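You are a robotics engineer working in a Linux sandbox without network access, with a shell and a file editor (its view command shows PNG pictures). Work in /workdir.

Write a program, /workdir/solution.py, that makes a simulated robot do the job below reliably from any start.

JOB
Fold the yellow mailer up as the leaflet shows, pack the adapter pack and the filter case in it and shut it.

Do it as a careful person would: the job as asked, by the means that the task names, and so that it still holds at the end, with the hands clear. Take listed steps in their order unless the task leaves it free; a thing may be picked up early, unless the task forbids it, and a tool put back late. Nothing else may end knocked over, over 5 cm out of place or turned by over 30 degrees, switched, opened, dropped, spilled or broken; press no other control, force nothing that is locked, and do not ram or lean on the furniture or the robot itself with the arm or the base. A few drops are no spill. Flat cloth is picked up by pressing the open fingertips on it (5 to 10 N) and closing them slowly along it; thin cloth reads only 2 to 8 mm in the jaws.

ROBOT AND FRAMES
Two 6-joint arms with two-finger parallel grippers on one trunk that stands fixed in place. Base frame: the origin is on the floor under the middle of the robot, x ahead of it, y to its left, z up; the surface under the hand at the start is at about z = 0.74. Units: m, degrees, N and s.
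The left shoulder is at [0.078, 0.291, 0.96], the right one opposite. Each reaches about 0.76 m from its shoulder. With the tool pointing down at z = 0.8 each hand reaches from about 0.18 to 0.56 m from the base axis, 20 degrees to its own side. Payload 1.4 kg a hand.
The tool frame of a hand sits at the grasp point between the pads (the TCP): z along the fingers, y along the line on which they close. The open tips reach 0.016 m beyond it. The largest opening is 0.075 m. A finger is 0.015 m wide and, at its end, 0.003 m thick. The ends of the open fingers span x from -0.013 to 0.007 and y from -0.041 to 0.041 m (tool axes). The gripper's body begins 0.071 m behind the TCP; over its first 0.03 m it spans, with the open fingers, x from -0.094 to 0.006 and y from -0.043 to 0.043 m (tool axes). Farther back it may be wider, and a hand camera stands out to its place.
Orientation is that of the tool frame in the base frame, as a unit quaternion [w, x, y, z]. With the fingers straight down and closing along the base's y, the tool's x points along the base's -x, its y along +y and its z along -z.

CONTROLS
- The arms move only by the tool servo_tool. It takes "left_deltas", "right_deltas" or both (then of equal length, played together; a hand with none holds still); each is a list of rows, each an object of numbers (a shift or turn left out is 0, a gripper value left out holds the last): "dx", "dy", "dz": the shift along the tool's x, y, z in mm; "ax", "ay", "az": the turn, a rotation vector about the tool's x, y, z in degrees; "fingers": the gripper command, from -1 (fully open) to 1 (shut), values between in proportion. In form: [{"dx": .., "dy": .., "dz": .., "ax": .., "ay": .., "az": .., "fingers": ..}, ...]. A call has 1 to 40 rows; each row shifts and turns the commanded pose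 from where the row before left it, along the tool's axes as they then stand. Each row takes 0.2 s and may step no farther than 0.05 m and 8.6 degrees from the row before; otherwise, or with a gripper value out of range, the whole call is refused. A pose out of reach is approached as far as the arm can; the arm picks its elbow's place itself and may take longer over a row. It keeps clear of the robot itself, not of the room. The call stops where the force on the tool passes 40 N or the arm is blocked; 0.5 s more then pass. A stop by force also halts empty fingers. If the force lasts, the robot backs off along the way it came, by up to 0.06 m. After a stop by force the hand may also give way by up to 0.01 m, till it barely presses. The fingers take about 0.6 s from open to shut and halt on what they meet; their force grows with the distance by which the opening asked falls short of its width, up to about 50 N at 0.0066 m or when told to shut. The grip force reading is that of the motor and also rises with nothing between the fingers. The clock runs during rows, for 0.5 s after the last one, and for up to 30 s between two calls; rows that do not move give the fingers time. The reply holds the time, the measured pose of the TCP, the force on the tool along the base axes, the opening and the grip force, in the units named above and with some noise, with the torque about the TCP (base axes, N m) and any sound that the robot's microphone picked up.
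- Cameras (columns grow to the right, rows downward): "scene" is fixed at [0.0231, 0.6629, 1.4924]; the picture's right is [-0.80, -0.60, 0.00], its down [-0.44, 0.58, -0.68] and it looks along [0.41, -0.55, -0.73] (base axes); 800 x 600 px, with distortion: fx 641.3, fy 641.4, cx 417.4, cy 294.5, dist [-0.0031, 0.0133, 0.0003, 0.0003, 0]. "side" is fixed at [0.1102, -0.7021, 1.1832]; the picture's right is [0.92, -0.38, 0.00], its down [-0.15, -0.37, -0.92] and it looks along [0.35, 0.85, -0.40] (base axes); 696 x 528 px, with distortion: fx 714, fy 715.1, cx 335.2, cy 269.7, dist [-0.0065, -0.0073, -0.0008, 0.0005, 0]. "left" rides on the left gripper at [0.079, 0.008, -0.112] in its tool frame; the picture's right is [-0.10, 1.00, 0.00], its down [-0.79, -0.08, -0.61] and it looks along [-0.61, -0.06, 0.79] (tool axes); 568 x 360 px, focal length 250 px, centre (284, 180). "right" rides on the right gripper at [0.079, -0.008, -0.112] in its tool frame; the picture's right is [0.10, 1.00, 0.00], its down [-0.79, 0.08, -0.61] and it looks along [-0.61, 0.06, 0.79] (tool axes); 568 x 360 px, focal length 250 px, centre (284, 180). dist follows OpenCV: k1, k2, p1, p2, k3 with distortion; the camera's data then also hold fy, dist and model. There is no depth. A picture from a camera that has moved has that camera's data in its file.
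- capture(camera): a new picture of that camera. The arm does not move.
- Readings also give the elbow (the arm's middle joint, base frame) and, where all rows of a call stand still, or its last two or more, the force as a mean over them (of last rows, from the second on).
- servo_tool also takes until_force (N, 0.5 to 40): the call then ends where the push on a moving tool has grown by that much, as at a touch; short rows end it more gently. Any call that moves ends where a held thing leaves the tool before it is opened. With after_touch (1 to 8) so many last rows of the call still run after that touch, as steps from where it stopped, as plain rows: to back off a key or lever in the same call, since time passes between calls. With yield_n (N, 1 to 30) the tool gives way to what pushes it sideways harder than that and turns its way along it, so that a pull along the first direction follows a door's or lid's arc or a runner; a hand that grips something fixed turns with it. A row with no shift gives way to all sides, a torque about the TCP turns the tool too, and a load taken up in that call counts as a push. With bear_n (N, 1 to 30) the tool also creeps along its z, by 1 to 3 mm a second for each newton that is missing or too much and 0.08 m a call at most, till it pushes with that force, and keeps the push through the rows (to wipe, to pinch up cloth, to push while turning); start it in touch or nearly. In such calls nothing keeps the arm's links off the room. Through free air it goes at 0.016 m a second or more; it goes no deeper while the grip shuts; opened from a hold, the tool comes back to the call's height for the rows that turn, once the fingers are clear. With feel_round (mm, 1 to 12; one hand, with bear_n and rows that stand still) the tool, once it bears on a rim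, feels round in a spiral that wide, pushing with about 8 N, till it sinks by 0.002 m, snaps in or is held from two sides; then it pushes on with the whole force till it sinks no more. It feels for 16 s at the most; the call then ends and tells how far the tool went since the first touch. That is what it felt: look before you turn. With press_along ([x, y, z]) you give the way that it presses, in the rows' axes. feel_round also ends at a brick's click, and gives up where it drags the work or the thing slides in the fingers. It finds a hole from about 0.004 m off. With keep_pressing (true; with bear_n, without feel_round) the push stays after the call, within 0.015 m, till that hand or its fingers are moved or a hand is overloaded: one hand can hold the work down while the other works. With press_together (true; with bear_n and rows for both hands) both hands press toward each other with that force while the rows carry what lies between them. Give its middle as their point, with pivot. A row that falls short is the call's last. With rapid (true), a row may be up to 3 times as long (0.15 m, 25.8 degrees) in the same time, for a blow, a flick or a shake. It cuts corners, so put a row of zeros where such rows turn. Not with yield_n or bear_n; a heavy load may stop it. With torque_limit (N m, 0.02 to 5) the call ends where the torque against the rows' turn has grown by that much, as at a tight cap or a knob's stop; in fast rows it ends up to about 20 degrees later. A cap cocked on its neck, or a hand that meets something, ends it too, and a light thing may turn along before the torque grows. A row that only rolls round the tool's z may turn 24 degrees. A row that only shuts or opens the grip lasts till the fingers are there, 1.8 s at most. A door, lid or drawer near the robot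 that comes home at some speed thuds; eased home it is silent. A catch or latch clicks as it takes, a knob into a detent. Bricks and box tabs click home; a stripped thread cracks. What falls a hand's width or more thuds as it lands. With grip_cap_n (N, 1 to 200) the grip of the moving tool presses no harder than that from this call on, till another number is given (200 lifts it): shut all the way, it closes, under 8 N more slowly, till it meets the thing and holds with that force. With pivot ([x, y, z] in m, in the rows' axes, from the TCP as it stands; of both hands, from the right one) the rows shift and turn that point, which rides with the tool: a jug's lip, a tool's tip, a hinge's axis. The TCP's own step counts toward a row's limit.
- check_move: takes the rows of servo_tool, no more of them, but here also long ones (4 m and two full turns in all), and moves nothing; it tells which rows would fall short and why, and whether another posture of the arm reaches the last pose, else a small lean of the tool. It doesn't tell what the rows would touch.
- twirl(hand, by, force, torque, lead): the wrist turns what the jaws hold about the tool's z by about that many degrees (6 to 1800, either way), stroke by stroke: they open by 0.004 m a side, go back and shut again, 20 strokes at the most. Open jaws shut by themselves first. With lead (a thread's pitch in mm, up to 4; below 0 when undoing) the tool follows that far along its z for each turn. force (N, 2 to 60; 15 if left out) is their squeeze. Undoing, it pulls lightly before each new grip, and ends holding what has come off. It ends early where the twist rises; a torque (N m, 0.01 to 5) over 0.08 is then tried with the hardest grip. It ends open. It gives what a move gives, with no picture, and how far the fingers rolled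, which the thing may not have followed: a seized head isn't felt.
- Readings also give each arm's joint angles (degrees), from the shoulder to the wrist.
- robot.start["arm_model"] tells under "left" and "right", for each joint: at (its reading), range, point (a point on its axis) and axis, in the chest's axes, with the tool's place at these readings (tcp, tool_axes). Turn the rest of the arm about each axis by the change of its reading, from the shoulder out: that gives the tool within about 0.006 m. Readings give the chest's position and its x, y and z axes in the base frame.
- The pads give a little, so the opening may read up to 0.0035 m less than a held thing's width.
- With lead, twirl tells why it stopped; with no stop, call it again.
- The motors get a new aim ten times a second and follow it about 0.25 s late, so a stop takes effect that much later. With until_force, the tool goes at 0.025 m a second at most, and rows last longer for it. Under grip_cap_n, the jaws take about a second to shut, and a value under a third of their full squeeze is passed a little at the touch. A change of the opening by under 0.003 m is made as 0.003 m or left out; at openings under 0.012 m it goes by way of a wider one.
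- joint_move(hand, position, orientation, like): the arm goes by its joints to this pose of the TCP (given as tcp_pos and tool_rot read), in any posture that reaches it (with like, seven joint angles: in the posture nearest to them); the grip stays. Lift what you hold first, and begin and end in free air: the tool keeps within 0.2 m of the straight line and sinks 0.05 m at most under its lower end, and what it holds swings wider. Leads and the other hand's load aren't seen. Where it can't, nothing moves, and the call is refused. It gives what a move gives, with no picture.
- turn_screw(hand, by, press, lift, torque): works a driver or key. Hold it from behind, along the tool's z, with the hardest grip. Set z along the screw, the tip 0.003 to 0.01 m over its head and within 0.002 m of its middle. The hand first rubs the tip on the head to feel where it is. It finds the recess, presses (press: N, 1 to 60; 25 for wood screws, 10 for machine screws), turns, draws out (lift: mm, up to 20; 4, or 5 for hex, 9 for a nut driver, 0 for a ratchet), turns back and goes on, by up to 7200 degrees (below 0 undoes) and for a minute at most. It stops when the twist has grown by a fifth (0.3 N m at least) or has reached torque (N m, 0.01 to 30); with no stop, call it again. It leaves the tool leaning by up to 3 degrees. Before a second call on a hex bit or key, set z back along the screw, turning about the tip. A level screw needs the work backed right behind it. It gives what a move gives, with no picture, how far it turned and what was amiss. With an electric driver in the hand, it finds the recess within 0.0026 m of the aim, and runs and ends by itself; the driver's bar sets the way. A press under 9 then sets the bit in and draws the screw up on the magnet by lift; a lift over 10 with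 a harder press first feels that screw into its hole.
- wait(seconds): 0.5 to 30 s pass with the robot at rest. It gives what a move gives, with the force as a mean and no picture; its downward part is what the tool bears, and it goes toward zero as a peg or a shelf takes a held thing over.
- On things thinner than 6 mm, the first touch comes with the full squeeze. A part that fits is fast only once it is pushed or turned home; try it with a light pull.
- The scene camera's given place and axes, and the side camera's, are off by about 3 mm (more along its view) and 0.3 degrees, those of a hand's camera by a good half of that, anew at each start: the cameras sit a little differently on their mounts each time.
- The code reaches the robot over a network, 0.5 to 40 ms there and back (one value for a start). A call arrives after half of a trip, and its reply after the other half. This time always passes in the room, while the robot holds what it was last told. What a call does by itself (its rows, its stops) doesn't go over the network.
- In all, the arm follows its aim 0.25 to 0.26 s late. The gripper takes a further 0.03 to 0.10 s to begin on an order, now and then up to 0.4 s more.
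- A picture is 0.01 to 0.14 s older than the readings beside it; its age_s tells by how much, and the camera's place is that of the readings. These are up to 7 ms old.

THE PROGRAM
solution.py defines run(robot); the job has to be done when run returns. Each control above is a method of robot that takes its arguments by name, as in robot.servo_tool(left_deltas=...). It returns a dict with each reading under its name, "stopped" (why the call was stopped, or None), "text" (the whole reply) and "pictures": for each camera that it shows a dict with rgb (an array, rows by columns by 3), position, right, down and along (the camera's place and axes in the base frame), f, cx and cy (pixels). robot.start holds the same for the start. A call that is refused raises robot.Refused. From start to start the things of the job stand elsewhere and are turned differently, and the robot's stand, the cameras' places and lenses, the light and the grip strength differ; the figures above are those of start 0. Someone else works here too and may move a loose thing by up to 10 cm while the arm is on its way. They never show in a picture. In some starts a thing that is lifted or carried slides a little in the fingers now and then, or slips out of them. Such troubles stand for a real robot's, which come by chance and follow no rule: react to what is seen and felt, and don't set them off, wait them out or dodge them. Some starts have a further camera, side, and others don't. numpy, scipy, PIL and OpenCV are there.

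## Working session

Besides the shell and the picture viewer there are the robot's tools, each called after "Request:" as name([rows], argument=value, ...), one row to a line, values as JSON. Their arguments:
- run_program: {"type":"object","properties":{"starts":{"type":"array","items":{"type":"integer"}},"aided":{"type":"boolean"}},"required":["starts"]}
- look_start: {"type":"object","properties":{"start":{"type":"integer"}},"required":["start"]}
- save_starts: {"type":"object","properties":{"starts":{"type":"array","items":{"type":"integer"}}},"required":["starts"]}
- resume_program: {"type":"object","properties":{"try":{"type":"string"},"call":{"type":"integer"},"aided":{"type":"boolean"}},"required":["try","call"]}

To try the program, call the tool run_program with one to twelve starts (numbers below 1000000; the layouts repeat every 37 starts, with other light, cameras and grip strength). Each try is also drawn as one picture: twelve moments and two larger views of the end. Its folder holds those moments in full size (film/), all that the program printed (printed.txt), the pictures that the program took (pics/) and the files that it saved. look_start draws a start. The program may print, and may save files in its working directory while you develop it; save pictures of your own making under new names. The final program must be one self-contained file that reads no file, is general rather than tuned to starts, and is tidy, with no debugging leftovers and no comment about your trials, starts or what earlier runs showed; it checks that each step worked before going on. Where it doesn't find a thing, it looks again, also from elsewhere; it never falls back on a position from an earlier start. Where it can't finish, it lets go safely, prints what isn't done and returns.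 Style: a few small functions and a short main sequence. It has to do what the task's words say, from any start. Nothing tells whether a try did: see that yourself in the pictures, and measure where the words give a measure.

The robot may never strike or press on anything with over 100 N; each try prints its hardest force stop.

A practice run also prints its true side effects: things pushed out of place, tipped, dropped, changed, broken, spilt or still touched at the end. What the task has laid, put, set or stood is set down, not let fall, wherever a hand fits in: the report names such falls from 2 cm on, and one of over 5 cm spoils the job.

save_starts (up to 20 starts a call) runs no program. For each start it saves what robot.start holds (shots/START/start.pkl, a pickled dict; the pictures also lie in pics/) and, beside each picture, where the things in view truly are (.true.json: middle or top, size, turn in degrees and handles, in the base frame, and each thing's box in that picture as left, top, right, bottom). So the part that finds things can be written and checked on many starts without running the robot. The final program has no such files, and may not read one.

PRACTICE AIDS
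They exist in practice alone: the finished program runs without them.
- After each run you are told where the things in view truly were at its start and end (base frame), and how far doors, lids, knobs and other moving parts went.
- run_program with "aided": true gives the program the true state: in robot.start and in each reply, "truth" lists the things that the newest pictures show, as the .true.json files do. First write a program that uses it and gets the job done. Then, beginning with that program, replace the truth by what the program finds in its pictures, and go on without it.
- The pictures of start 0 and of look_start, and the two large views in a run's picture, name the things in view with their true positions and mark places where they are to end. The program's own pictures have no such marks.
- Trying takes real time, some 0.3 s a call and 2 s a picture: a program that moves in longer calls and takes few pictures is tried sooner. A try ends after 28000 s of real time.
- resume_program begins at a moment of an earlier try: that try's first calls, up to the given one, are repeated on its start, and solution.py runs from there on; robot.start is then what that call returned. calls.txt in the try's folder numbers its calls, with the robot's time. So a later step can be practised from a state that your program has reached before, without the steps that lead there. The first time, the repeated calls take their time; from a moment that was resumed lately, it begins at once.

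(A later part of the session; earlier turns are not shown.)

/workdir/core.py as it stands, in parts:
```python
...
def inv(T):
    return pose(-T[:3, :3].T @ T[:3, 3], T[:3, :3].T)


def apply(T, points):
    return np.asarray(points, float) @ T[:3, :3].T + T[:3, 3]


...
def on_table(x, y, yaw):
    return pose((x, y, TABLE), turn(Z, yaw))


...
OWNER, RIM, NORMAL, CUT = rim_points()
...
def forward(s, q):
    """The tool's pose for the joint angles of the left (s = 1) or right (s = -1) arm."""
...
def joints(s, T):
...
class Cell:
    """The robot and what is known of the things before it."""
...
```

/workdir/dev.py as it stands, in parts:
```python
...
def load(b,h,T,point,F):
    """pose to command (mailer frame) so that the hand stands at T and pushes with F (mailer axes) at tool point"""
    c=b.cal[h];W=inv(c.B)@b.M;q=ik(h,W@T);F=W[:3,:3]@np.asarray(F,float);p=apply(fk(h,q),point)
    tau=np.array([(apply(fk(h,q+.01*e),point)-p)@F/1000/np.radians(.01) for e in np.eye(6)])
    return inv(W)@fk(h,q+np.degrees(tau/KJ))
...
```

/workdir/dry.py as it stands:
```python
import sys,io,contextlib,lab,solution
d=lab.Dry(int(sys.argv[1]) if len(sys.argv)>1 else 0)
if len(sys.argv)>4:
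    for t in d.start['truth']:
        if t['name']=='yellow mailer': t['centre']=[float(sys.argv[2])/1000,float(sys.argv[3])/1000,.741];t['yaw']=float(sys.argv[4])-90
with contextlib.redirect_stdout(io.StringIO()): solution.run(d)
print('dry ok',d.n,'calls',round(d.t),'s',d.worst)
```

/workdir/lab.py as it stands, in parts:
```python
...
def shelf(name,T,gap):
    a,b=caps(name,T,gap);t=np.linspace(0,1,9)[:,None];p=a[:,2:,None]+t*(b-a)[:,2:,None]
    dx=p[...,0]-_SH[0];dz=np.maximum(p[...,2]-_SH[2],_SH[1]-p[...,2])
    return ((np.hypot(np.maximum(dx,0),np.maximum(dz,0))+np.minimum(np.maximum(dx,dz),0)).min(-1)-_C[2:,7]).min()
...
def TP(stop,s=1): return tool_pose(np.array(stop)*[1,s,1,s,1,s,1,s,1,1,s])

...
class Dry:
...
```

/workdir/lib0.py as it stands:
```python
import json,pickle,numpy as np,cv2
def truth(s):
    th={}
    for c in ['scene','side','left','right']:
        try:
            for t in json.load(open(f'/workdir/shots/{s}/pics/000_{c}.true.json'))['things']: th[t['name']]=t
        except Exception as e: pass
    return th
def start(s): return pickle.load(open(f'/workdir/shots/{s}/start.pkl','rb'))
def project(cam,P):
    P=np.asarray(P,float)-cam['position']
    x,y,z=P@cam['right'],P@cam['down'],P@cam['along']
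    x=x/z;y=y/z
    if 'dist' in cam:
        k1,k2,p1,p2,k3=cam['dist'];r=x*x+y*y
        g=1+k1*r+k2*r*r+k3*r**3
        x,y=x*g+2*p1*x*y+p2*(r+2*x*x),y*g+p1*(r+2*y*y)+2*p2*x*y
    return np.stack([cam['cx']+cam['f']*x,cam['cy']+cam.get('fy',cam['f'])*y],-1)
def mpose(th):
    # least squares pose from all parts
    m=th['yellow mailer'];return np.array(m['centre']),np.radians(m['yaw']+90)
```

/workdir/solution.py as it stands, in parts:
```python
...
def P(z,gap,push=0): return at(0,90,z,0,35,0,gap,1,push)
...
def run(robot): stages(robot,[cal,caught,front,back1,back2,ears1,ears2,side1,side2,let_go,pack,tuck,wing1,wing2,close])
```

View /workdir/v/top0.png

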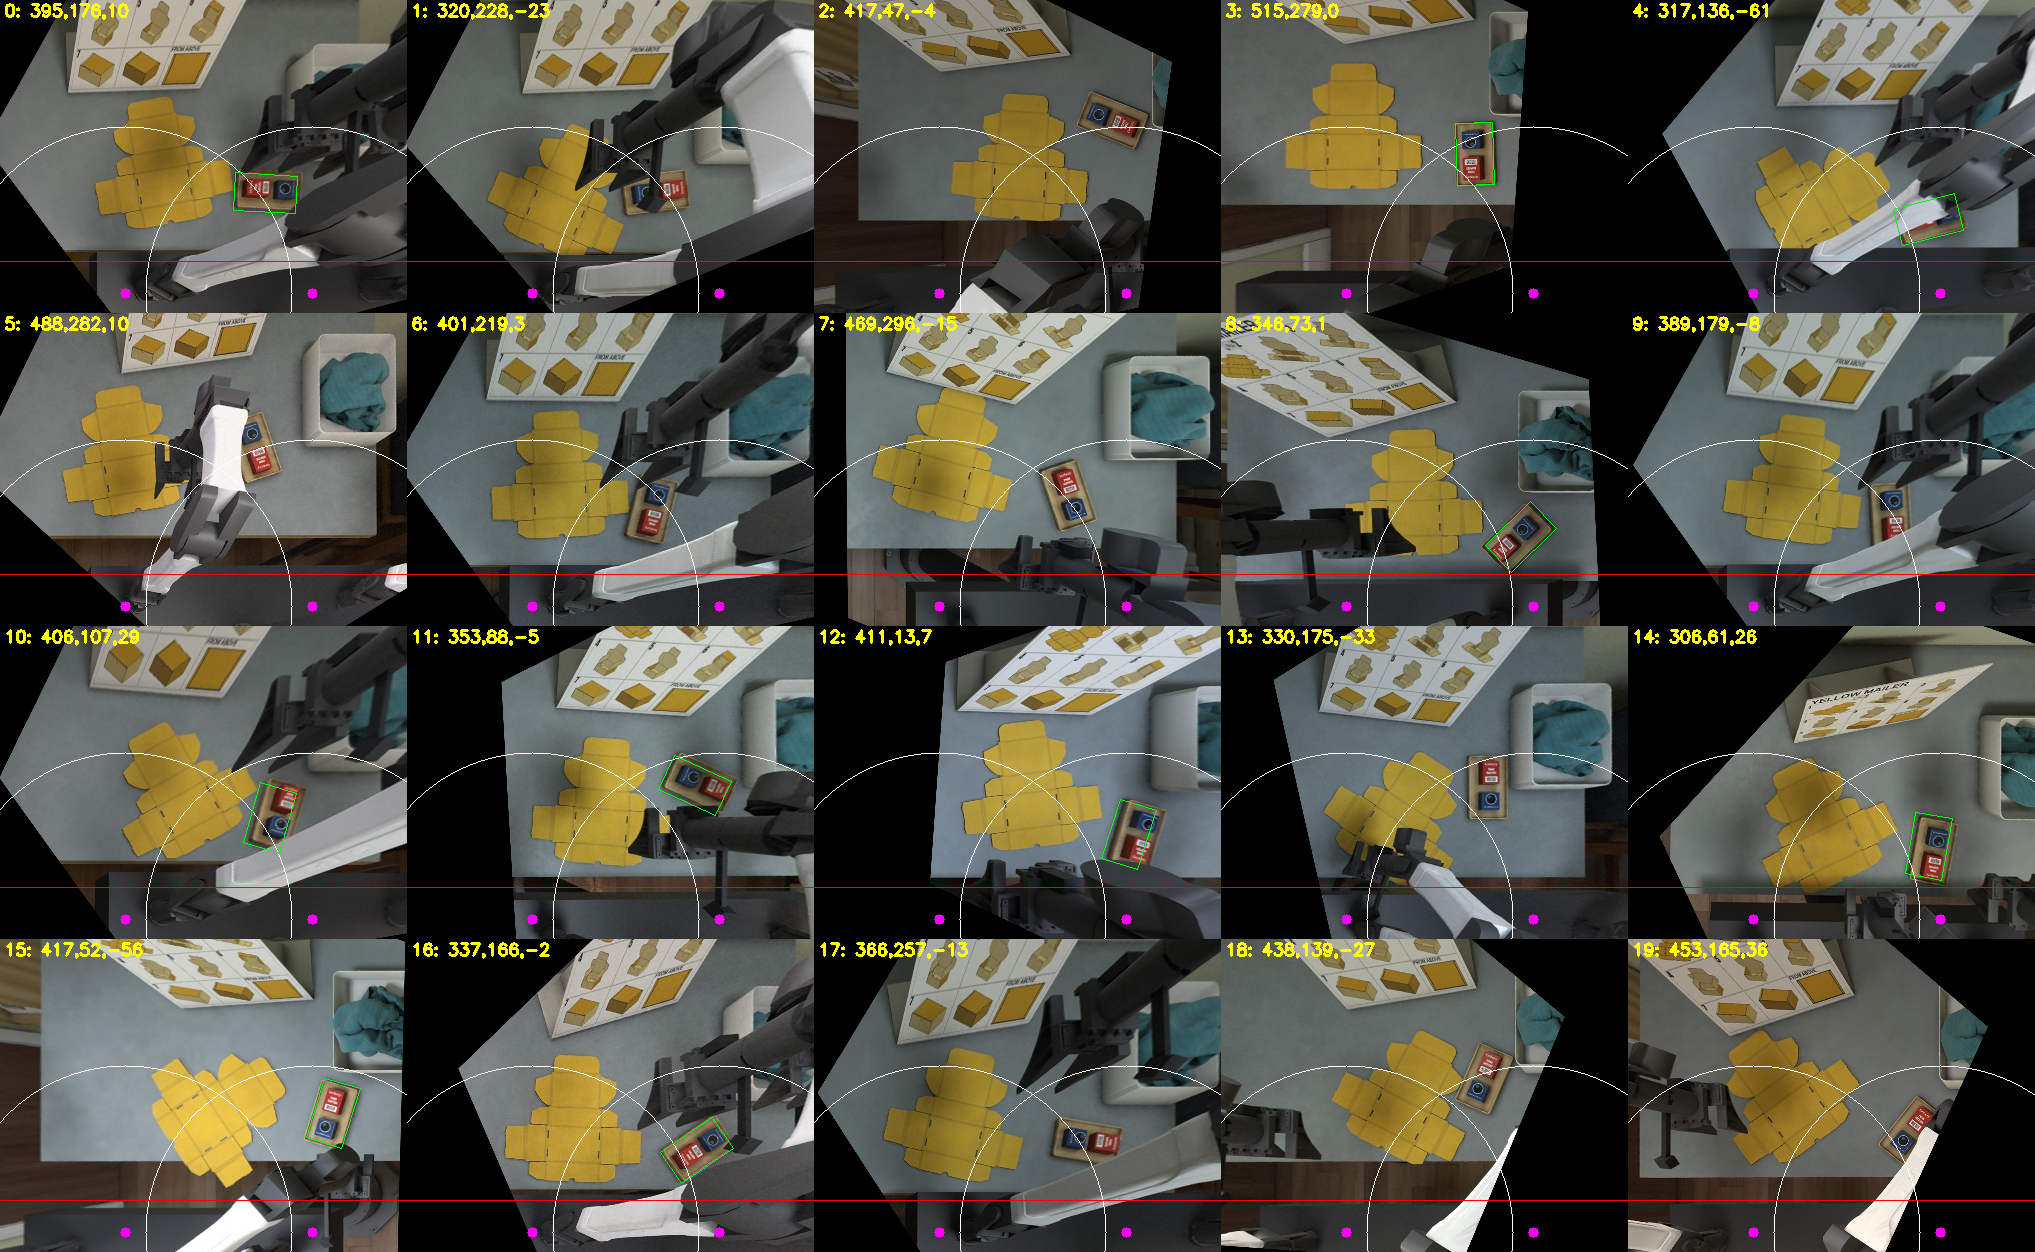

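```bash
cd /workdir && cat top.py; for p in "395 230 10" "395 270 10" "380 176 10" "360 176 10" "420 176 10" "395 130 10" "395 176 0" "395 176 20"; do echo "== $p"; python dry.py 0 $p 2>&1 | grep -v "^!! 1 cal" | awk '{print substr($0,1,110)}' | head -12; done
```

```text
import lib0,cv2,numpy as np,sys
S=3.2
def top(s):
    st=lib0.start(s);th=lib0.truth(s);out=None
    x,y=np.meshgrid(np.arange(1000,0,-S),np.arange(700,-600,-S),indexing='ij');P=np.stack([x,y,0*x+741],-1)/1000
    for c in('scene',):
        cam=st['pictures'][c];q=lib0.project(cam,P).astype(np.float32);im=cv2.remap(cam['rgb'][...,::-1].copy(),q[...,0],q[...,1],cv2.INTER_LINEAR)
    px=lambda x,y:(int((700-y)/S),int((1000-x)/S))
    for yy in(300,-300): cv2.circle(im,px(60,yy),int(535/S),(255,255,255),1);cv2.circle(im,px(60,yy),5,(255,0,255),-1)
    cv2.line(im,px(162,700),px(162,-600),(0,0,255),1)
    t=th.get('goods tray')
    if t: cv2.polylines(im,[np.array([px(*p) for p in cv2.boxPoints(((t['centre'][0]*1000,t['centre'][1]*1000),(t['size'][0]*1000,t['size'][1]*1000),t['yaw']))])],True,(0,255,0),1)
    m=th['yellow mailer'];cv2.putText(im,f"{s}: {m['centre'][0]*1000:.0f},{m['centre'][1]*1000:.0f},{m['yaw']+90:.0f}",(4,16),0,.55,(0,255,255),2)
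    return im
for k,r in enumerate((range(0,20),range(20,37))):
    I=[top(s) for s in r];I+=[0*I[0]]*(20-len(I))
    cv2.imwrite(f'v/top{k}.png',np.vstack([np.hstack(I[i:i+5]) for i in range(0,20,5)]))
== 395 230 10
!! 39 back2 60 grip,arm,shelf,limL,limR [  inf 212.5  62.    2.9  55.5] rows [0 0 7 3 0] [-40.  39.  99.  60. 
!! 44 press 490 grip,arm,shelf,limL,limR [  inf 229.9  69.5  -3.4  63.3] rows [0 0 0 7 0] [ -34.   41.  107.  
!! 45 press 491 grip,arm,shelf,limL,limR [  inf 292.9 140.   -3.4  63.3] rows [0 0 4 4 0] [ -34.   43.  108.  
!! 46 ears_of 73 grip,arm,shelf,limL,limR [  inf 303.7 133.7  -3.4  25.7] rows [ 0  0  0  0 11] [25. 79. 40. 2
!! 47 ears_of 74 grip,arm,shelf,limL,limR [  inf 299.8 205.1  -3.4  10.2] rows [0 4 4 0 4] [30. 90. 24. 29. 41
!! 48 ears_of 76 grip,arm,shelf,limL,limR [  inf 236.6 130.6  -3.4  23.5] rows [ 0 13 13  0  0] [ 43.  62.  92
!! 50 ears_of 78 grip,arm,shelf,limL,limR [  inf 246.  130.7  -3.4  44.8] rows [0 0 0 0 7] [30. 55. 91. -9. 47
!! 51 ears_of 73 grip,arm,shelf,limL,limR [  inf 319.6 133.2  -3.4  29.3] rows [0 0 6 0 4] [32. 52. 94. 16. 32
!! 52 ears_of 74 grip,arm,shelf,limL,limR [  inf 311.8 127.8  -3.4  30.3] rows [0 3 3 0 0] [36. 57. 91.  8. 33
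!! 53 ears_of 76 grip,arm,shelf,limL,limR [  inf 241.3  91.2  -3.4  31.6] rows [ 0 12 12  0  0] [ 44.  58.  97
!! 55 ears_of 78 grip,arm,shelf,limL,limR [  inf 258.3 100.7  -3.4  39.2] rows [0 0 0 0 7] [32. 52. 95. -7. 41
!! 56 ears_of 84 grip,arm,shelf,limL,limR [  inf 315.2 144.   -3.4  39.2] rows [0 0 1 2 0] [ -34.   29.  101. 
== 395 270 10
!! 10 front 24 grip,arm,shelf,limL,limR [ 50.3  65.5  59.5  20.5 -99. ] rows [8 8 8 8 5] [ 24.  -5. 155.  13. 
!! 11 press 490 grip,arm,shelf,limL,limR [ 40.6  57.5 159.2  20.5 -99. ] rows [1 0 1 0 0] [45. 90. 15. 43. 63.
!! 12 press 491 grip,arm,shelf,limL,limR [ 56.9  81.5 149.   20.5 -99. ] rows [0 0 8 0 0] [45. 92. 17. 48. 69.
!! 13 front 26 grip,arm,shelf,limL,limR [45.8 47.2 53.7 17.6  3.3] rows [17 17  3  3  0] [ 11.  19. 132.   7. 
!! 15 front 28 grip,arm,shelf,limL,limR [ 65.8  63.2 121.8  33.1   3.3] rows [0 0 3 2 0] [ 17.  -2. 140.  24. 
!! 16 front 29 grip,arm,shelf,limL,limR [ 22.3  43.4 154.8  34.9   0.7] rows [3 4 0 0 1] [45. 80. 15. 53. 63. 
!! 20 back1 40 grip,arm,shelf,limL,limR [  inf 126.6  80.5 -99.   35.3] rows [ 0 10  0 10  7] [-24.  88.  14. 
!! 21 back1 41 grip,arm,shelf,limL,limR [  inf 105.7  38.  -99.   39.4] rows [ 0 10 11  0  0] [ 71.  46.  98. 
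!! 22 back1 42 grip,arm,shelf,limL,limR [  inf  94.1 217.7 -99.   68.1] rows [0 4 1 0 0] [-20.  91.  14.  53. 
!! 23 back1 43 grip,arm,shelf,limL,limR [  inf  92.9  58.5 -99.   33.8] rows [ 0 11  0  0 11] [ 59.  61.  48. 
!! 24 back1 44 grip,arm,shelf,limL,limR [  inf 124.6 153.4 -99.   48.5] rows [0 0 0 0 0] [ 49.  45.  79.  27. 
!! 25 press 490 grip,arm,shelf,limL,limR [  inf 152.7 185.  -99.   46.5] rows [0 1 3 0 1] [ 51.  63.  63.  24.
== 380 176 10
!! 93 go 104 grip,arm,shelf,limL,limR [26.8 32.1  3.4 20.9 58.7] rows [0 0 7 7 0] [ 15.  14. 154. -13. 103.  2
!! 94 go 104 grip,arm,shelf,limL,limR [20.5 23.5  9.3 21.3 58.7] rows [4 4 0 0 0] [ 16.  13. 152. -17. 105.  2
!! 96 go 104 grip,arm,shelf,limL,limR [26.8 32.1 -7.9 20.2 58.7] rows [0 0 8 8 0] [ 15.  15. 155. -11. 102.  2
!! 97 go 104 grip,arm,shelf,limL,limR [20.5 23.5 -2.3 20.7 58.7] rows [6 6 0 0 0] [ 16.  13. 152. -17. 105.  2
dry ok 192 calls 435 s [10.8 13.4 -7.9  2.7 10.8]
== 360 176 10
!! 44 press 490 grip,arm,shelf,limL,limR [  inf 229.9  49.2   2.5  63.3] rows [0 0 1 6 0] [ -30.   31.  125.  
!! 45 press 491 grip,arm,shelf,limL,limR [  inf 292.9 104.8   2.5  63.3] rows [0 0 4 3 0] [ -30.   33.  126.  
!! 46 ears_of 73 grip,arm,shelf,limL,limR [  inf 303.2 105.1   2.5  34.8] rows [ 0  0  0  0 11] [21. 64. 71. 1
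!! 47 ears_of 74 grip,arm,shelf,limL,limR [  inf 300.9 215.7   2.5  35.1] rows [0 4 4 0 0] [26. 70. 67. 10. 39
!! 48 ears_of 76 grip,arm,shelf,limL,limR [  inf 238.   95.8   2.5  36.7] rows [ 0 13 13  0  1] [ 40.  54. 112
!! 50 ears_of 78 grip,arm,shelf,limL,limR [  inf 247.3  95.8   2.5  42.1] rows [0 0 0 0 7] [ 26.  46. 108. -15
!! 51 ears_of 73 grip,arm,shelf,limL,limR [  inf 320.3  98.2   2.5  28.5] rows [0 0 6 0 4] [ 28.  44. 110.  14
!! 52 ears_of 74 grip,arm,shelf,limL,limR [  inf 312.5  92.8   2.5  29.2] rows [0 3 3 0 0] [ 33.  49. 108.   3
!! 53 ears_of 76 grip,arm,shelf,limL,limR [  inf 242.7  56.3   2.5  30.3] rows [ 0 12 12  0  0] [ 41.  51. 116
!! 55 ears_of 78 grip,arm,shelf,limL,limR [  inf 259.4  65.8   2.5  36.8] rows [0 0 0 0 7] [ 28.  43. 112. -12
!! 56 ears_of 84 grip,arm,shelf,limL,limR [  inf 315.2 109.    2.5  36.8] rows [0 0 0 0 0] [ -30.   17.  118. 
!! 67 ears_of 73 grip,arm,shelf,limL,limR [  inf 326.   -6.1  13.5  54.6] rows [0 0 6 4 0] [-35.  44. 117.  64
== 420 176 10
!! 47 ears_of 74 grip,arm,shelf,limL,limR [  inf 300.  208.4   8.7   0.7] rows [0 4 4 0 4] [24. 94. 15. 40. 38
dry ok 192 calls 435 s [11.2 20.6 29.8  2.7  0.7]
== 395 130 10
!! 96 go 104 grip,arm,shelf,limL,limR [28.1 28.4  8.6 27.5 61. ] rows [0 0 8 8 0] [ 23.  19. 147.  -6. 106.  2
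dry ok 192 calls 434 s [11.3 10.7  8.6  2.7 10.8]
== 395 176 0
!! 20 back1 40 grip,arm,shelf,limL,limR [  inf 148.3 100.7 -99.   62. ] rows [ 0 10  0 10  4] [-10.  88.  14. 
!! 21 back1 41 grip,arm,shelf,limL,limR [  inf 127.5  27.8 -99.   58.7] rows [ 0 10 11  0 11] [ 71.  35. 116. 
!! 22 back1 42 grip,arm,shelf,limL,limR [  inf 118.5 237.2 -99.   58.7] rows [0 4 1 0 0] [-6. 91. 14. 47. 34. 
!! 23 back1 43 grip,arm,shelf,limL,limR [  inf 116.   46.4 -99.   62.6] rows [ 0 11  0  0 11] [ 55.  40.  87. 
!! 24 back1 44 grip,arm,shelf,limL,limR [  inf 147.8 133.9 -99.   60.1] rows [0 0 0 0 2] [ 44.  27. 110.  11. 
!! 25 press 490 grip,arm,shelf,limL,limR [  inf 170.9 157.2 -99.   60.5] rows [0 1 0 0 0] [ 46.  45.  99.   3.
!! 26 press 491 grip,arm,shelf,limL,limR [  inf 186.3 146.6 -99.   61. ] rows [0 0 8 0 0] [ 46.  48. 102.   8.
!! 27 back1 47 grip,arm,shelf,limL,limR [  inf 214.4 241.2 -99.   63.3] rows [0 0 0 0 0] [-6. 68. 42. 45. 34. 
!! 39 back2 60 grip,arm,shelf,limL,limR [  inf 215.1 109.   -6.5  57.7] rows [0 0 7 3 0] [-29.  41.  94.  62. 
!! 44 press 490 grip,arm,shelf,limL,limR [  inf 229.9 105.6  -2.6  64.3] rows [0 0 0 5 0] [ -24.   43.  102.  
!! 45 press 491 grip,arm,shelf,limL,limR [  inf 292.9 173.7  -2.6  64.3] rows [0 0 4 2 0] [ -24.   46.  103.  
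!! 46 ears_of 73 grip,arm,shelf,limL,limR [  inf 303.5  96.4  -2.6  39.1] rows [ 0  0  0  0 11] [19. 58. 85.  
== 395 176 20
!! 46 ears_of 73 grip,arm,shelf,limL,limR [  inf 302.2 178.5  16.7   1. ] rows [ 0  0  0  0 10] [22. 90. 15. 6
!! 47 ears_of 74 grip,arm,shelf,limL,limR [  inf 300.7 206.1  16.7   0.9] rows [0 4 4 0 0] [26. 93. 15. 50. 35
!! 48 ears_of 76 grip,arm,shelf,limL,limR [  inf 238.9 151.6  16.7 -99. ] rows [ 0 12 12  0  1] [ 35.  61.  92
!! 67 ears_of 73 grip,arm,shelf,limL,limR [  inf 320.3 -16.9  24.8  37.8] rows [0 0 6 4 0] [-34.  39. 126.  52
!! 68 ears_of 74 grip,arm,shelf,limL,limR [  inf 309.   -9.8  33.   37.8] rows [0 3 0 3 0] [-28.  42. 129.  38
!! 79 side1 115 grip,arm,shelf,limL,limR [  inf 231.5  -8.5  33.1  49.5] rows [0 0 6 0 3] [-49.  34. 123.  36.
!! 81 side1 118 grip,arm,shelf,limL,limR [  inf 217.   -2.9  33.6  60.1] rows [0 2 0 2 0] [-40.  31. 133.  17.
!! 84 roll_of 101 grip,arm,shelf,limL,limR [75.6 80.1  1.9 16.2 48.8] rows [10 10  1 10  0] [-16.  -0. 159. -2
!! 96 go 104 grip,arm,shelf,limL,limR [28.1 35.2  0.9 22.9 48.8] rows [0 0 8 8 0] [ 18.  16. 152.  -7. 108.  3
!! 97 go 104 grip,arm,shelf,limL,limR [21.8 27.4  7.4 23.4 48.8] rows [5 5 0 0 0] [ 19.  14. 149. -11. 111.  3
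dry ok 192 calls 434 s [ 11.8  18.2 -16.9   2.7 -99. ]
```

View /workdir/v/top1.png

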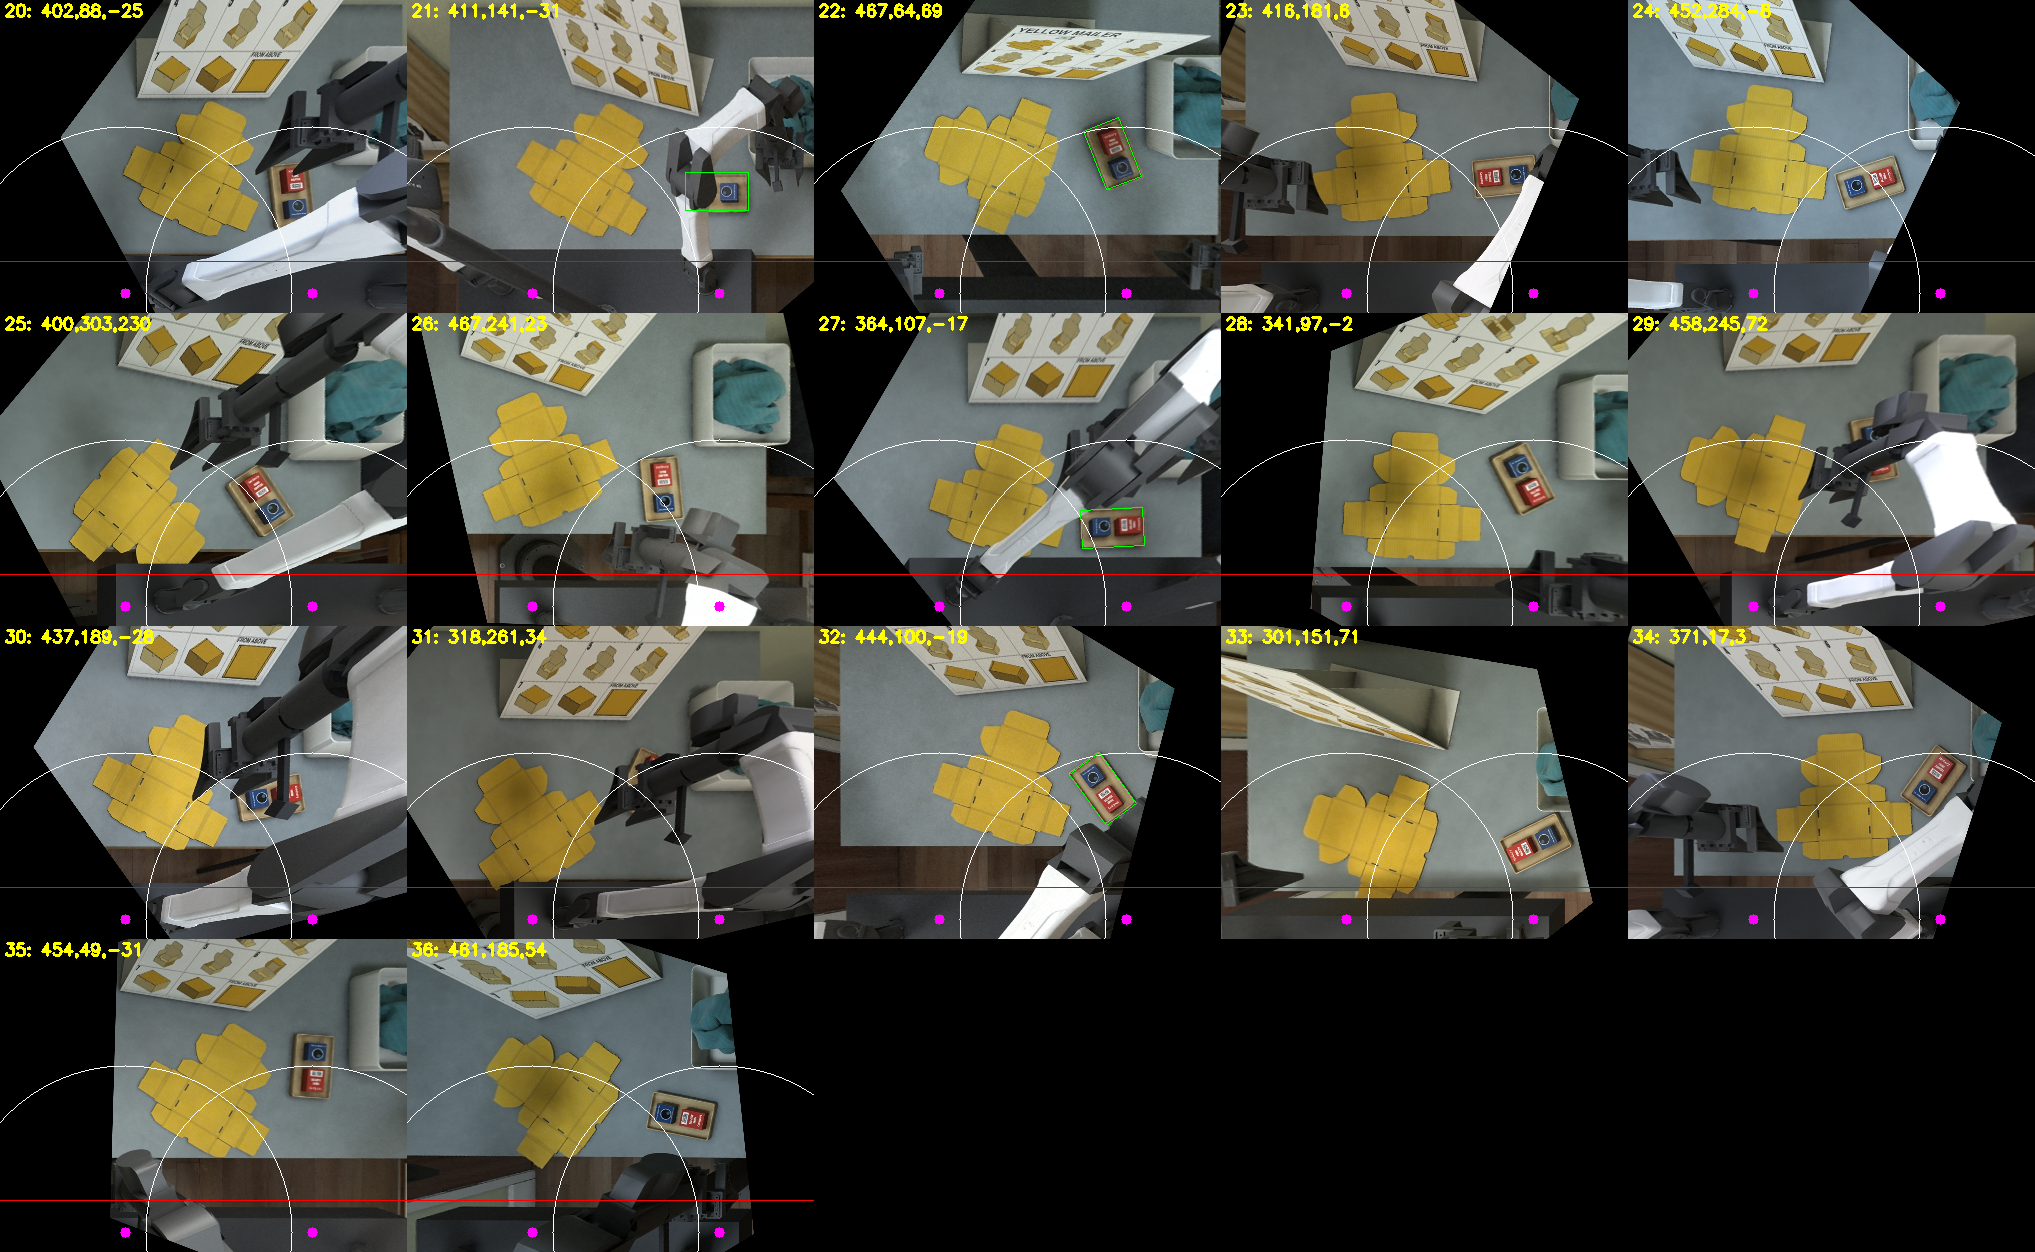

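```bash
cd /workdir && cat > env.py <<'E'
import numpy as np,lib0,cv2
from core import *
EDGE=[200,185,296,344,150,283,194,248,146,194,248,197,197,197,146,290,200,200,290,238,195,200,248,245,238,245,293,195,187,286,296,187,296,148,200,300,300]
FOOT={0:(706,480,715,60),1:(700,330,708,-90),2:(770,297,824,-119),3:(866,300,925,-130),4:(664,220,680,-200),5:(811,310,850,-110),6:(722,445,715,20),7:(808,465,706,60),8:(606,358,712,-50),9:(728,370,693,-40),10:(808,410,776,-15),11:(744,220,715,-205),12:(718,245,722,-185),13:(728,385,696,-35),14:(626,170,730,-250),15:(779,125,808,-300),16:(680,235,792,-170),17:(664,430,738,20),18:(776,300,846,-115),19:(690,365,820,-25),
20:(690,258,677,-190),21:(728,160,632,-232),22:(766,226,744,-210),23:(792,290,741,-120),24:(792,510,741,73),25:(830,320,728,-110),26:(872,530,734,124),27:(715,200,712,-225),28:(763,275,677,-155),29:(818,390,840,-50),30:(843,300,808,-130),31:(706,400,706,-20),32:(779,258,824,-170),33:(730,400,606,-23),34:(709,204,738,-212),35:(840,310,773,-105),36:(746,287,872,-110)}
def tray(n):
    t=lib0.truth(n);a,b=t['adapter pack'],t['filter case'];c=(np.array(a['centre'])+b['centre'])*500
    return on_table(c[0],c[1],a['yaw'])
def tray_gap(n,P):
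    q=np.abs(apply(inv(tray(n)),P)[:,:2])-(60,100);return (np.linalg.norm(np.maximum(q,0),axis=1)+np.minimum(q.max(1),0)).min()
def foot_gap(n,P):
    a,b=np.array(FOOT[n],float).reshape(2,2);u=(b-a)/np.linalg.norm(b-a);v=np.array([-u[1],u[0]]);L=np.linalg.norm(b-a)
    d=P[:,:2]-(a+b)/2-v*100;q=np.abs(np.c_[d@u,d@v])-(L/2,100);return (np.linalg.norm(np.maximum(q,0),axis=1)+np.minimum(q.max(1),0)).min()
def start_pose(n):
    m=lib0.truth(n)['yellow mailer'];return m['centre'][0]*1000,m['centre'][1]*1000,m['yaw']+90
if __name__=='__main__':
  for n in range(37):
    o=[]
    for x in (340,395,430):
        o.append([next(y for y in range(0,400,5) if tray_gap(n,apply(on_table(x,y,psi),RIM))>10) for psi in (0,10,20)])
    xm=[next((x for x in range(500,250,-5) if foot_gap(n,apply(on_table(x,y,10),RIM))>10),0) for y in (130,180,230,280)]
    print(n,EDGE[n],'ymin',o,'xmax',xm)
E
python env.py
cat > feas.py <<'E'
import sys,io,contextlib,pickle,lab,core,solution
from plan import *
LOG=[]
_m=core.Cell.move
def move(s,plans,speed=240,frame=None,**k):
    f=sys._getframe(1);names=[]
    while f: names.append((f.f_code.co_name,f.f_lineno));f=f.f_back
    st=[n for n in names if n[0] in STAGES][0]
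    if frame is None:
        for h,stops in plans.items():
            for x in np.atleast_2d(stops): LOG.append((st[0],names[0],h.s,x))
    return _m(s,plans,speed,frame,**k)
core.Cell.move=move
STAGES='caught front back1 back2 ears1 ears2 side1 side2 let_go pack tuck wing1 wing2 close'.split()
with contextlib.redirect_stdout(io.StringIO()),contextlib.redirect_stderr(io.StringIO()): solution.run(lab.Dry(0))
pickle.dump(LOG,open('log.pkl','wb'))
E
python feas.py
```

```text
0 200 ymin [[180, 185, 185], [180, 185, 180], [180, 180, 170]] xmax [415, 415, 410, 410]
1 185 ymin [[245, 240, 245], [250, 250, 250], [250, 255, 205]] xmax [405, 405, 405, 400]
2 296 ymin [[0, 0, 0], [0, 0, 0], [0, 0, 0]] xmax [495, 485, 480, 475]
3 344 ymin [[100, 165, 160], [175, 175, 175], [175, 175, 175]] xmax [500, 500, 500, 500]
4 150 ymin [[80, 85, 15], [55, 15, 15], [0, 0, 0]] xmax [370, 365, 365, 425]
5 283 ymin [[90, 60, 40], [140, 150, 145], [160, 160, 155]] xmax [500, 500, 500, 500]
6 194 ymin [[245, 240, 230], [230, 230, 215], [225, 220, 210]] xmax [420, 420, 420, 420]
7 248 ymin [[185, 185, 185], [205, 205, 200], [215, 210, 215]] xmax [420, 435, 445, 460]
8 146 ymin [[50, 15, 0], [0, 0, 0], [0, 0, 0]] xmax [360, 345, 330, 320]
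9 194 ymin [[165, 165, 165], [165, 165, 170], [165, 170, 160]] xmax [410, 410, 415, 420]
10 248 ymin [[150, 150, 135], [140, 130, 120], [130, 120, 110]] xmax [485, 490, 495, 500]
11 197 ymin [[25, 15, 65], [65, 110, 110], [125, 120, 120]] xmax [440, 440, 445, 500]
12 197 ymin [[0, 0, 0], [0, 0, 0], [0, 0, 0]] xmax [420, 420, 420, 445]
13 197 ymin [[155, 150, 155], [155, 160, 155], [155, 160, 155]] xmax [410, 415, 415, 420]
14 146 ymin [[25, 25, 15], [15, 15, 0], [10, 0, 0]] xmax [335, 325, 385, 435]
15 290 ymin [[0, 0, 0], [0, 0, 0], [0, 0, 0]] xmax [480, 500, 500, 500]
16 200 ymin [[120, 115, 55], [80, 50, 40], [30, 10, 0]] xmax [400, 390, 380, 435]
17 200 ymin [[180, 180, 175], [175, 170, 165], [170, 165, 115]] xmax [420, 410, 400, 390]
18 290 ymin [[85, 50, 100], [105, 165, 160], [175, 175, 175]] xmax [500, 495, 490, 480]
19 238 ymin [[130, 130, 120], [130, 105, 75], [105, 75, 50]] xmax [455, 435, 420, 405]
20 195 ymin [[65, 65, 65], [70, 70, 70], [75, 75, 75]] xmax [385, 390, 390, 395]
21 200 ymin [[35, 40, 40], [35, 40, 40], [35, 40, 35]] xmax [420, 435, 490, 500]
22 248 ymin [[0, 0, 0], [15, 15, 10], [25, 30, 25]] xmax [460, 465, 465, 500]
23 245 ymin [[110, 110, 110], [115, 115, 120], [120, 120, 120]] xmax [470, 480, 485, 490]
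24 238 ymin [[250, 250, 250], [265, 265, 265], [270, 270, 265]] xmax [450, 455, 460, 465]
25 245 ymin [[180, 195, 195], [215, 210, 215], [215, 220, 210]] xmax [485, 495, 500, 500]
26 293 ymin [[175, 175, 180], [180, 180, 185], [185, 185, 185]] xmax [435, 450, 465, 485]
27 195 ymin [[75, 80, 80], [75, 50, 20], [20, 10, 15]] xmax [415, 415, 430, 480]
28 187 ymin [[5, 15, 15], [35, 40, 40], [55, 60, 55]] xmax [435, 445, 455, 465]
29 286 ymin [[115, 90, 160], [180, 180, 180], [195, 190, 195]] xmax [500, 500, 500, 500]
30 296 ymin [[170, 165, 170], [175, 175, 180], [185, 180, 185]] xmax [500, 500, 500, 500]
31 187 ymin [[190, 250, 245], [265, 260, 265], [265, 270, 255]] xmax [405, 405, 405, 405]
32 296 ymin [[25, 30, 35], [55, 70, 75], [80, 95, 90]] xmax [495, 490, 485, 485]
33 148 ymin [[30, 25, 0], [0, 0, 0], [0, 0, 0]] xmax [350, 365, 380, 395]
34 200 ymin [[0, 15, 35], [55, 55, 55], [65, 60, 65]] xmax [415, 410, 420, 470]
35 300 ymin [[0, 0, 0], [0, 0, 0], [0, 0, 0]] xmax [500, 500, 500, 500]
36 300 ymin [[155, 150, 155], [155, 160, 155], [155, 155, 145]] xmax [485, 465, 455, 450]Traceback (most recent call last):
  File "/workdir/feas.py", line 15, in <module>
    with contextlib.redirect_stdout(io.StringIO()),contextlib.redirect_stderr(io.StringIO()): solution.run(lab.Dry(0))
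                                                                                              ~~~~~~~~~~~~^^^^^^^^^^^^
  File "/workdir/solution.py", line 226, in run
    def run(robot): stages(robot,[cal,caught,front,back1,back2,ears1,ears2,side1,side2,let_go,pack,tuck,wing1,wing2,close])
                    ~~~~~~^^^^^^^^^^^^^^^^^^^^^^^^^^^^^^^^^^^^^^^^^^^^^^^^^^^^^^^^^^^^^^^^^^^^^^^^^^^^^^^^^^^^^^^^^^^^^^^^^
  File "/workdir/lab.py", line 169, in stages
    try: f(spy,cell,cell.left,cell.right)
         ~^^^^^^^^^^^^^^^^^^^^^^^^^^^^^^^
  File "/workdir/solution.py", line 6, in cal
    cell.move({R:[cell.park(R)]})
    ~~~~~~~~~^^^^^^^^^^^^^^^^^^^^
  File "/workdir/feas.py", line 8, in move
    st=[n for n in names if n[0] in STAGES][0]
       ~~~~~~~~~~~~~~~~~~~~~~~~~~~~~~~~~~~~^^^
IndexError: list index out of range
```

```bash
cd /workdir && sed -i "s/^STAGES='caught/STAGES='cal caught/" feas.py && python feas.py && cat > feas2.py <<'E'
import pickle,sys
from plan import *
LOG=pickle.load(open('log.pkl','rb'))
def ev(stage,w):
    best=(99,'')
    seen=set()
    for st,(fn,ln),s,x in LOG:
        if st!=stage or fn=='survey' or (s,x.tobytes()) in seen or (fn=='go' and x[8]>14): continue
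        seen.add((s,x.tobytes()))
        T=on_table(*w)@TP(x,s);q=joints(s,T);d=np.minimum(q-LIMITS[:,0],LIMITS[:,1]-q);m=d.min();why=f'J{d.argmin()+1}'
        if m<1 and d.argmin()==2: m=-np.linalg.norm(forward(s,q)[:3,3]-T[:3,3])
        if T[0,3]<380:
            sh=shelf('left' if s>0 else 'right',T,x[6])/2+3
            if sh<m: m,why=sh,'S'
        if m<best[0]: best=(m,f"{'L' if s>0 else 'R'}{why}@{ln}")
    return f'{best[0]:4.0f} {best[1]:8s}'
if __name__=='__main__':
  S=sys.argv[1].split();print(' '*14,*[f'{s:13s}' for s in S])
  for w in eval(sys.argv[2]): print(f'{str(w):14s}',*[ev(s,w) for s in S])
E
python feas2.py "caught front back1 back2 ears1 ears2 side1 side2" "[(x,y,p) for x,y in ((335,100),(335,140),(395,130),(395,180),(420,150),(420,180),(395,215),(395,265),(370,265),(345,250)) for p in (0,10,18)]"; grep -n "" solution.py | sed -n '20,30p;38,47p;56,60p;72,84p' | cut -c1-130
```

```text
               caught        front         back1         back2         ears1         ears2         side1         side2        
(335, 100, 0)     1 LS@13       1 LS@26       1 RS@41      28 LS@60       7 RS@76       7 LS@76       6 LS@103      6 RS@103  
(335, 100, 10)    5 LS@13       3 LS@26      11 RS@41       5 LS@60      19 LJ6@490    -9 LS@73      -3 LS@115     -0 LS@129  
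(335, 100, 18)    7 LS@13       4 LS@26      13 RS@41       3 LS@60      21 LJ3@162   -13 LS@78     -16 LS@101     -5 LS@129  
(335, 140, 0)     1 LS@13       1 LS@26       1 RS@41      20 LJ4@60     -1 LJ6@490     7 LS@76       6 LS@103      6 RS@103  
(335, 140, 10)    5 LS@13       3 LS@26      11 RS@41       5 LS@60       8 LJ6@490    -9 LS@73      -3 LS@115     -0 LS@129  
(335, 140, 18)    7 LS@13       4 LS@26      13 RS@41       3 LS@60      16 LJ6@490   -13 LS@78     -16 LS@101     -5 LS@129  
(395, 130, 0)    21 LJ4@13     31 LS@26      -2 LJ3@40      9 LJ4@60      6 LJ6@490     3 LJ4@81     20 LJ5@103    29 LJ3@129 
(395, 130, 10)   23 LJ4@13     33 LS@26      22 RS@41      29 LJ4@60     16 LJ6@490    17 LS@73      21 LJ3@103    24 LJ3@129 
(395, 130, 18)   25 LJ4@13     30 LJ3@162    29 RS@41      17 LS@60     -22 RJ3@73     -1 LS@73       5 LS@115     20 LJ3@129 
(395, 180, 0)    23 LJ4@13     24 LJ3@26    -18 LJ3@40     -9 LJ4@60     -3 LJ6@490   -16 LJ4@81     20 LJ4@115    29 LJ3@129 
(395, 180, 10)   25 LJ4@13     31 LJ3@26     22 RS@41      17 LJ4@60      6 LJ6@490    10 LJ4@73     20 LJ5@103    23 LJ3@129 
(395, 180, 18)   26 LJ4@13     24 RJ3@24     29 RS@41      17 LS@60     -30 RJ3@74     -1 LS@73       5 LS@115     19 LJ3@129 
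(420, 150, 0)    18 LJ4@13     33 LJ3@26    -32 LJ3@40     -9 LJ4@60      4 LJ6@490   -12 LJ4@81     20 LJ5@103    35 LJ3@129 
(420, 150, 10)   20 LJ4@13     40 LJ3@26     25 LJ3@40     20 LJ4@60     14 LJ6@490    15 LJ4@73     22 LJ5@103    29 LJ3@129 
(420, 150, 18)   22 LJ4@13     16 RJ3@24     36 RJ6@44     26 RJ4@61    -50 RJ3@73     11 LS@73      16 LS@115     25 LJ3@129 
(420, 180, 0)    19 LJ4@13     29 LJ3@26    -41 LJ3@40    -12 LJ4@60     -2 LJ6@490   -15 LJ4@81     20 LJ4@115    35 LJ3@129 
(420, 180, 10)   21 LJ4@13     32 RJ3@24      8 LJ3@40     12 LJ4@60     -3 RJ3@74      7 LJ4@81     21 LJ5@103    29 LJ3@129 
(420, 180, 18)   23 LJ4@13    -10 RJ3@24     35 LJ5@40     26 RJ4@61    -55 RJ3@74     11 LS@73      16 LS@115     25 LJ3@129 
(395, 215, 0)    21 LJ3@13     19 LJ3@26    -31 LJ3@40    -16 LJ4@60     -9 LJ6@490   -19 LJ4@81     12 LJ4@115    29 LJ3@131 
(395, 215, 10)   25 LJ4@13     25 LJ3@26     21 LJ3@40      8 LJ4@60     -1 LJ6@490     1 LJ4@81     20 LJ5@103    24 LJ3@129 
(395, 215, 18)   27 LJ4@13     -9 RJ3@24     29 RS@41      17 LS@60     -41 RJ3@74     -1 LS@73       5 LS@115     19 LJ3@129 
(395, 265, 0)    16 LJ3@13     14 LJ3@26    -55 LJ3@40    -20 LJ4@60    -16 LJ6@490   -24 LJ4@81     -4 LJ4@115    -1 RJ3@104 
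(395, 265, 10)   20 LJ3@13    -11 RJ3@24    -18 LJ3@40    -16 LJ4@60    -13 RJ3@74    -19 LJ4@81     14 LJ4@115    -1 RJ3@127 
(395, 265, 18)   24 LJ3@13    -39 RJ3@24     27 LJ3@40      8 LJ4@60    -62 RJ3@74     -1 LS@73      -1 RJ3@119    -8 RJ3@127 
(370, 265, 0)    11 LJ3@13      9 LJ3@26    -33 LJ3@40    -21 LJ4@60    -18 LJ6@490   -24 LJ4@81     -0 LJ4@115    21 RJ3@104 
(370, 265, 10)   15 LJ3@13     13 LJ3@26     12 LJ3@40     -3 LJ4@60    -11 LJ6@490   -13 LJ4@81     11 LS@115     17 LS@129  
(370, 265, 18)   20 LJ3@13    -21 RJ3@24     21 RS@41       6 LS@60     -39 RJ3@74     -9 LS@73      -7 LS@115     12 LS@129  
(345, 250, 0)     6 LS@13       5 LJ3@26     -3 LJ3@40    -11 LJ4@60    -18 LJ6@490   -24 LJ4@81      5 LJ4@115    11 RS@103  
(345, 250, 10)   10 LS@13       8 LS@26      13 RS@41       7 LJ4@60    -13 LJ6@490    -8 LS@73       2 LS@115      5 LS@129  
(345, 250, 18)   12 LS@13       9 LS@26      14 RS@41       3 LS@60     -10 RJ3@74    -12 LS@73     -12 LS@115     -0 LS@129  
20:        x,z=(-56.5,1.3)+61*way(180-a)-d*way(180-max(a,70))
21:        f=force*way(90-a)-5*max(way(a)[0],0)*way(180-a)
22:        return at(x,25,z,-90,0,20,60,-1,-f[1],f[0])
23:    s0=above(S(rest),0)
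24:    cell.move({R:[above(hold,100)],L:[changed(s0,x=-130,z=50)]})
25:    press(cell,R,hold)
26:    cell.move({L:[changed(s0,x=-130,z=20),changed(s0,x=-125),s0]+[S(a) for a in (rest,rest+5,30,45,60,75,90,105,120,135)]+[S(14
27:    cell.reply=spy.wait(seconds=15);spy.show('held','fw lfe',L,-1)
28:    cell.move({L:[S(a) for a in (120,100,80)]+[changed(s0,x=-75,z=90)]})
29:    cell.move({R:[above(hold,0),above(hold,100)]})
30:    check(spy,cell,'fw fe',dict(fw=85))
38:def back1(spy,cell,L,R):
39:    g=tilted(5,40);u=B(8,0);print(u)
40:    cell.move({R:[changed(above(g,70),y=90),above(g,40),g],L:[at(130,200,120,10,20,-50,75,1),changed(u,y=92,z=30)]})
41:    cell.move({R:[tilted(5,0)]*4+[tilted(45,0,50)]},grip_cap_n=25);spy.show('tilt','fw bw',R);print(spy.truth.get('tuck flap'))
42:    cell.move({L:[changed(u,y=90),u]},speed=80);spy.show('under','fw bw llw',L,1)
43:    cell.move({R:[tilted(10,0,15),tilted(5,0),tilted(5,40),tilted(5,40),tilted(5,40,50)]});spy.show('let go','fw bw llw',L,1)
44:    cell.move({R:[changed(hold,z=85,y=120,x=-45,push=0)]})
45:    press(cell,R,hold,60);spy.show('hold','fw bw llw tf',R)
46:    for aa in ((10,20,35),(50,65),(80,95,104)):
47:        cell.move({L:[B(a) for a in aa]},speed=160);spy.show(aa[-1],'fw bw lid llw tf',L,1)
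56:    cell.move({L:[B(a) for a in (45,60,75,90,105,120,130)]+[W(126,100,2),W(126,55,3)]},speed=160);spy.show('slid','fw bw lid ll
57:    cell.move({L:[W(135,55,5),W(145,55,11),W(154,55,13)]},speed=80)
58:    cell.reply=spy.wait(seconds=15);spy.show('held','fw bw lid lbe',L,1)
59:    cell.move({L:[W(145,55,8),W(130,55,3),W(110,55,1),W(90,55,0,0)]},speed=160);expect(cell,bw=90,be=-25)
60:    cell.move({L:[at(95,70,56,0,0,-50,75,1),at(95,160,56,0,0,-50,30,1),at(70,175,60,0,10,-50,0,1),at(0,175,90,0,20,-50,0,1)]})
72:        e0=cell.mailer.fold[LONG[k]];s0=E(sg,e0,0,18)
73:        cell.move({H:[changed(s0,x=0 if sg>0 else -50,y=170,z=70),changed(s0,y=160,z=40)]})
74:        cell.move({H:[changed(s0,y=150),s0]},speed=80)
75:        for ee in ((e0,10,35,60,90,115,140),):
76:            cell.move({H:[E(sg,e) for e in ee]},speed=80);spy.show(f'{k} {ee[-1]}',f'fw bw {k} {n}lw',H)
77:        cell.reply=spy.wait(seconds=10);expect(cell,**{k:75})
78:        cell.move({H:[E(sg,115,.5),E(sg,90,0),E(sg,70,0),changed(E(sg,70,0),x=sg*20,y=140,z=50)]},speed=120);spy.show('off',f'f
79:    if n=='l':
80:        w=lambda x,y,fx=0: at(x,y,48,0,0,-55,0,0,0,fx)
81:        cell.move({H:[w(20,165),w(90,165),w(90,65)]})
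82:        cell.move({H:[w(70,65),w(59,65,-1),w(59,65,-1),w(59,65,-1)]},speed=60);spy.show('upright','fw bw lid',H)
83:        cell.move({H:[w(90,65),w(90,165),at(0,175,90,0,20,-50)]})
84:    cell.move({O:[above(flap,0),above(flap,100)]})
```

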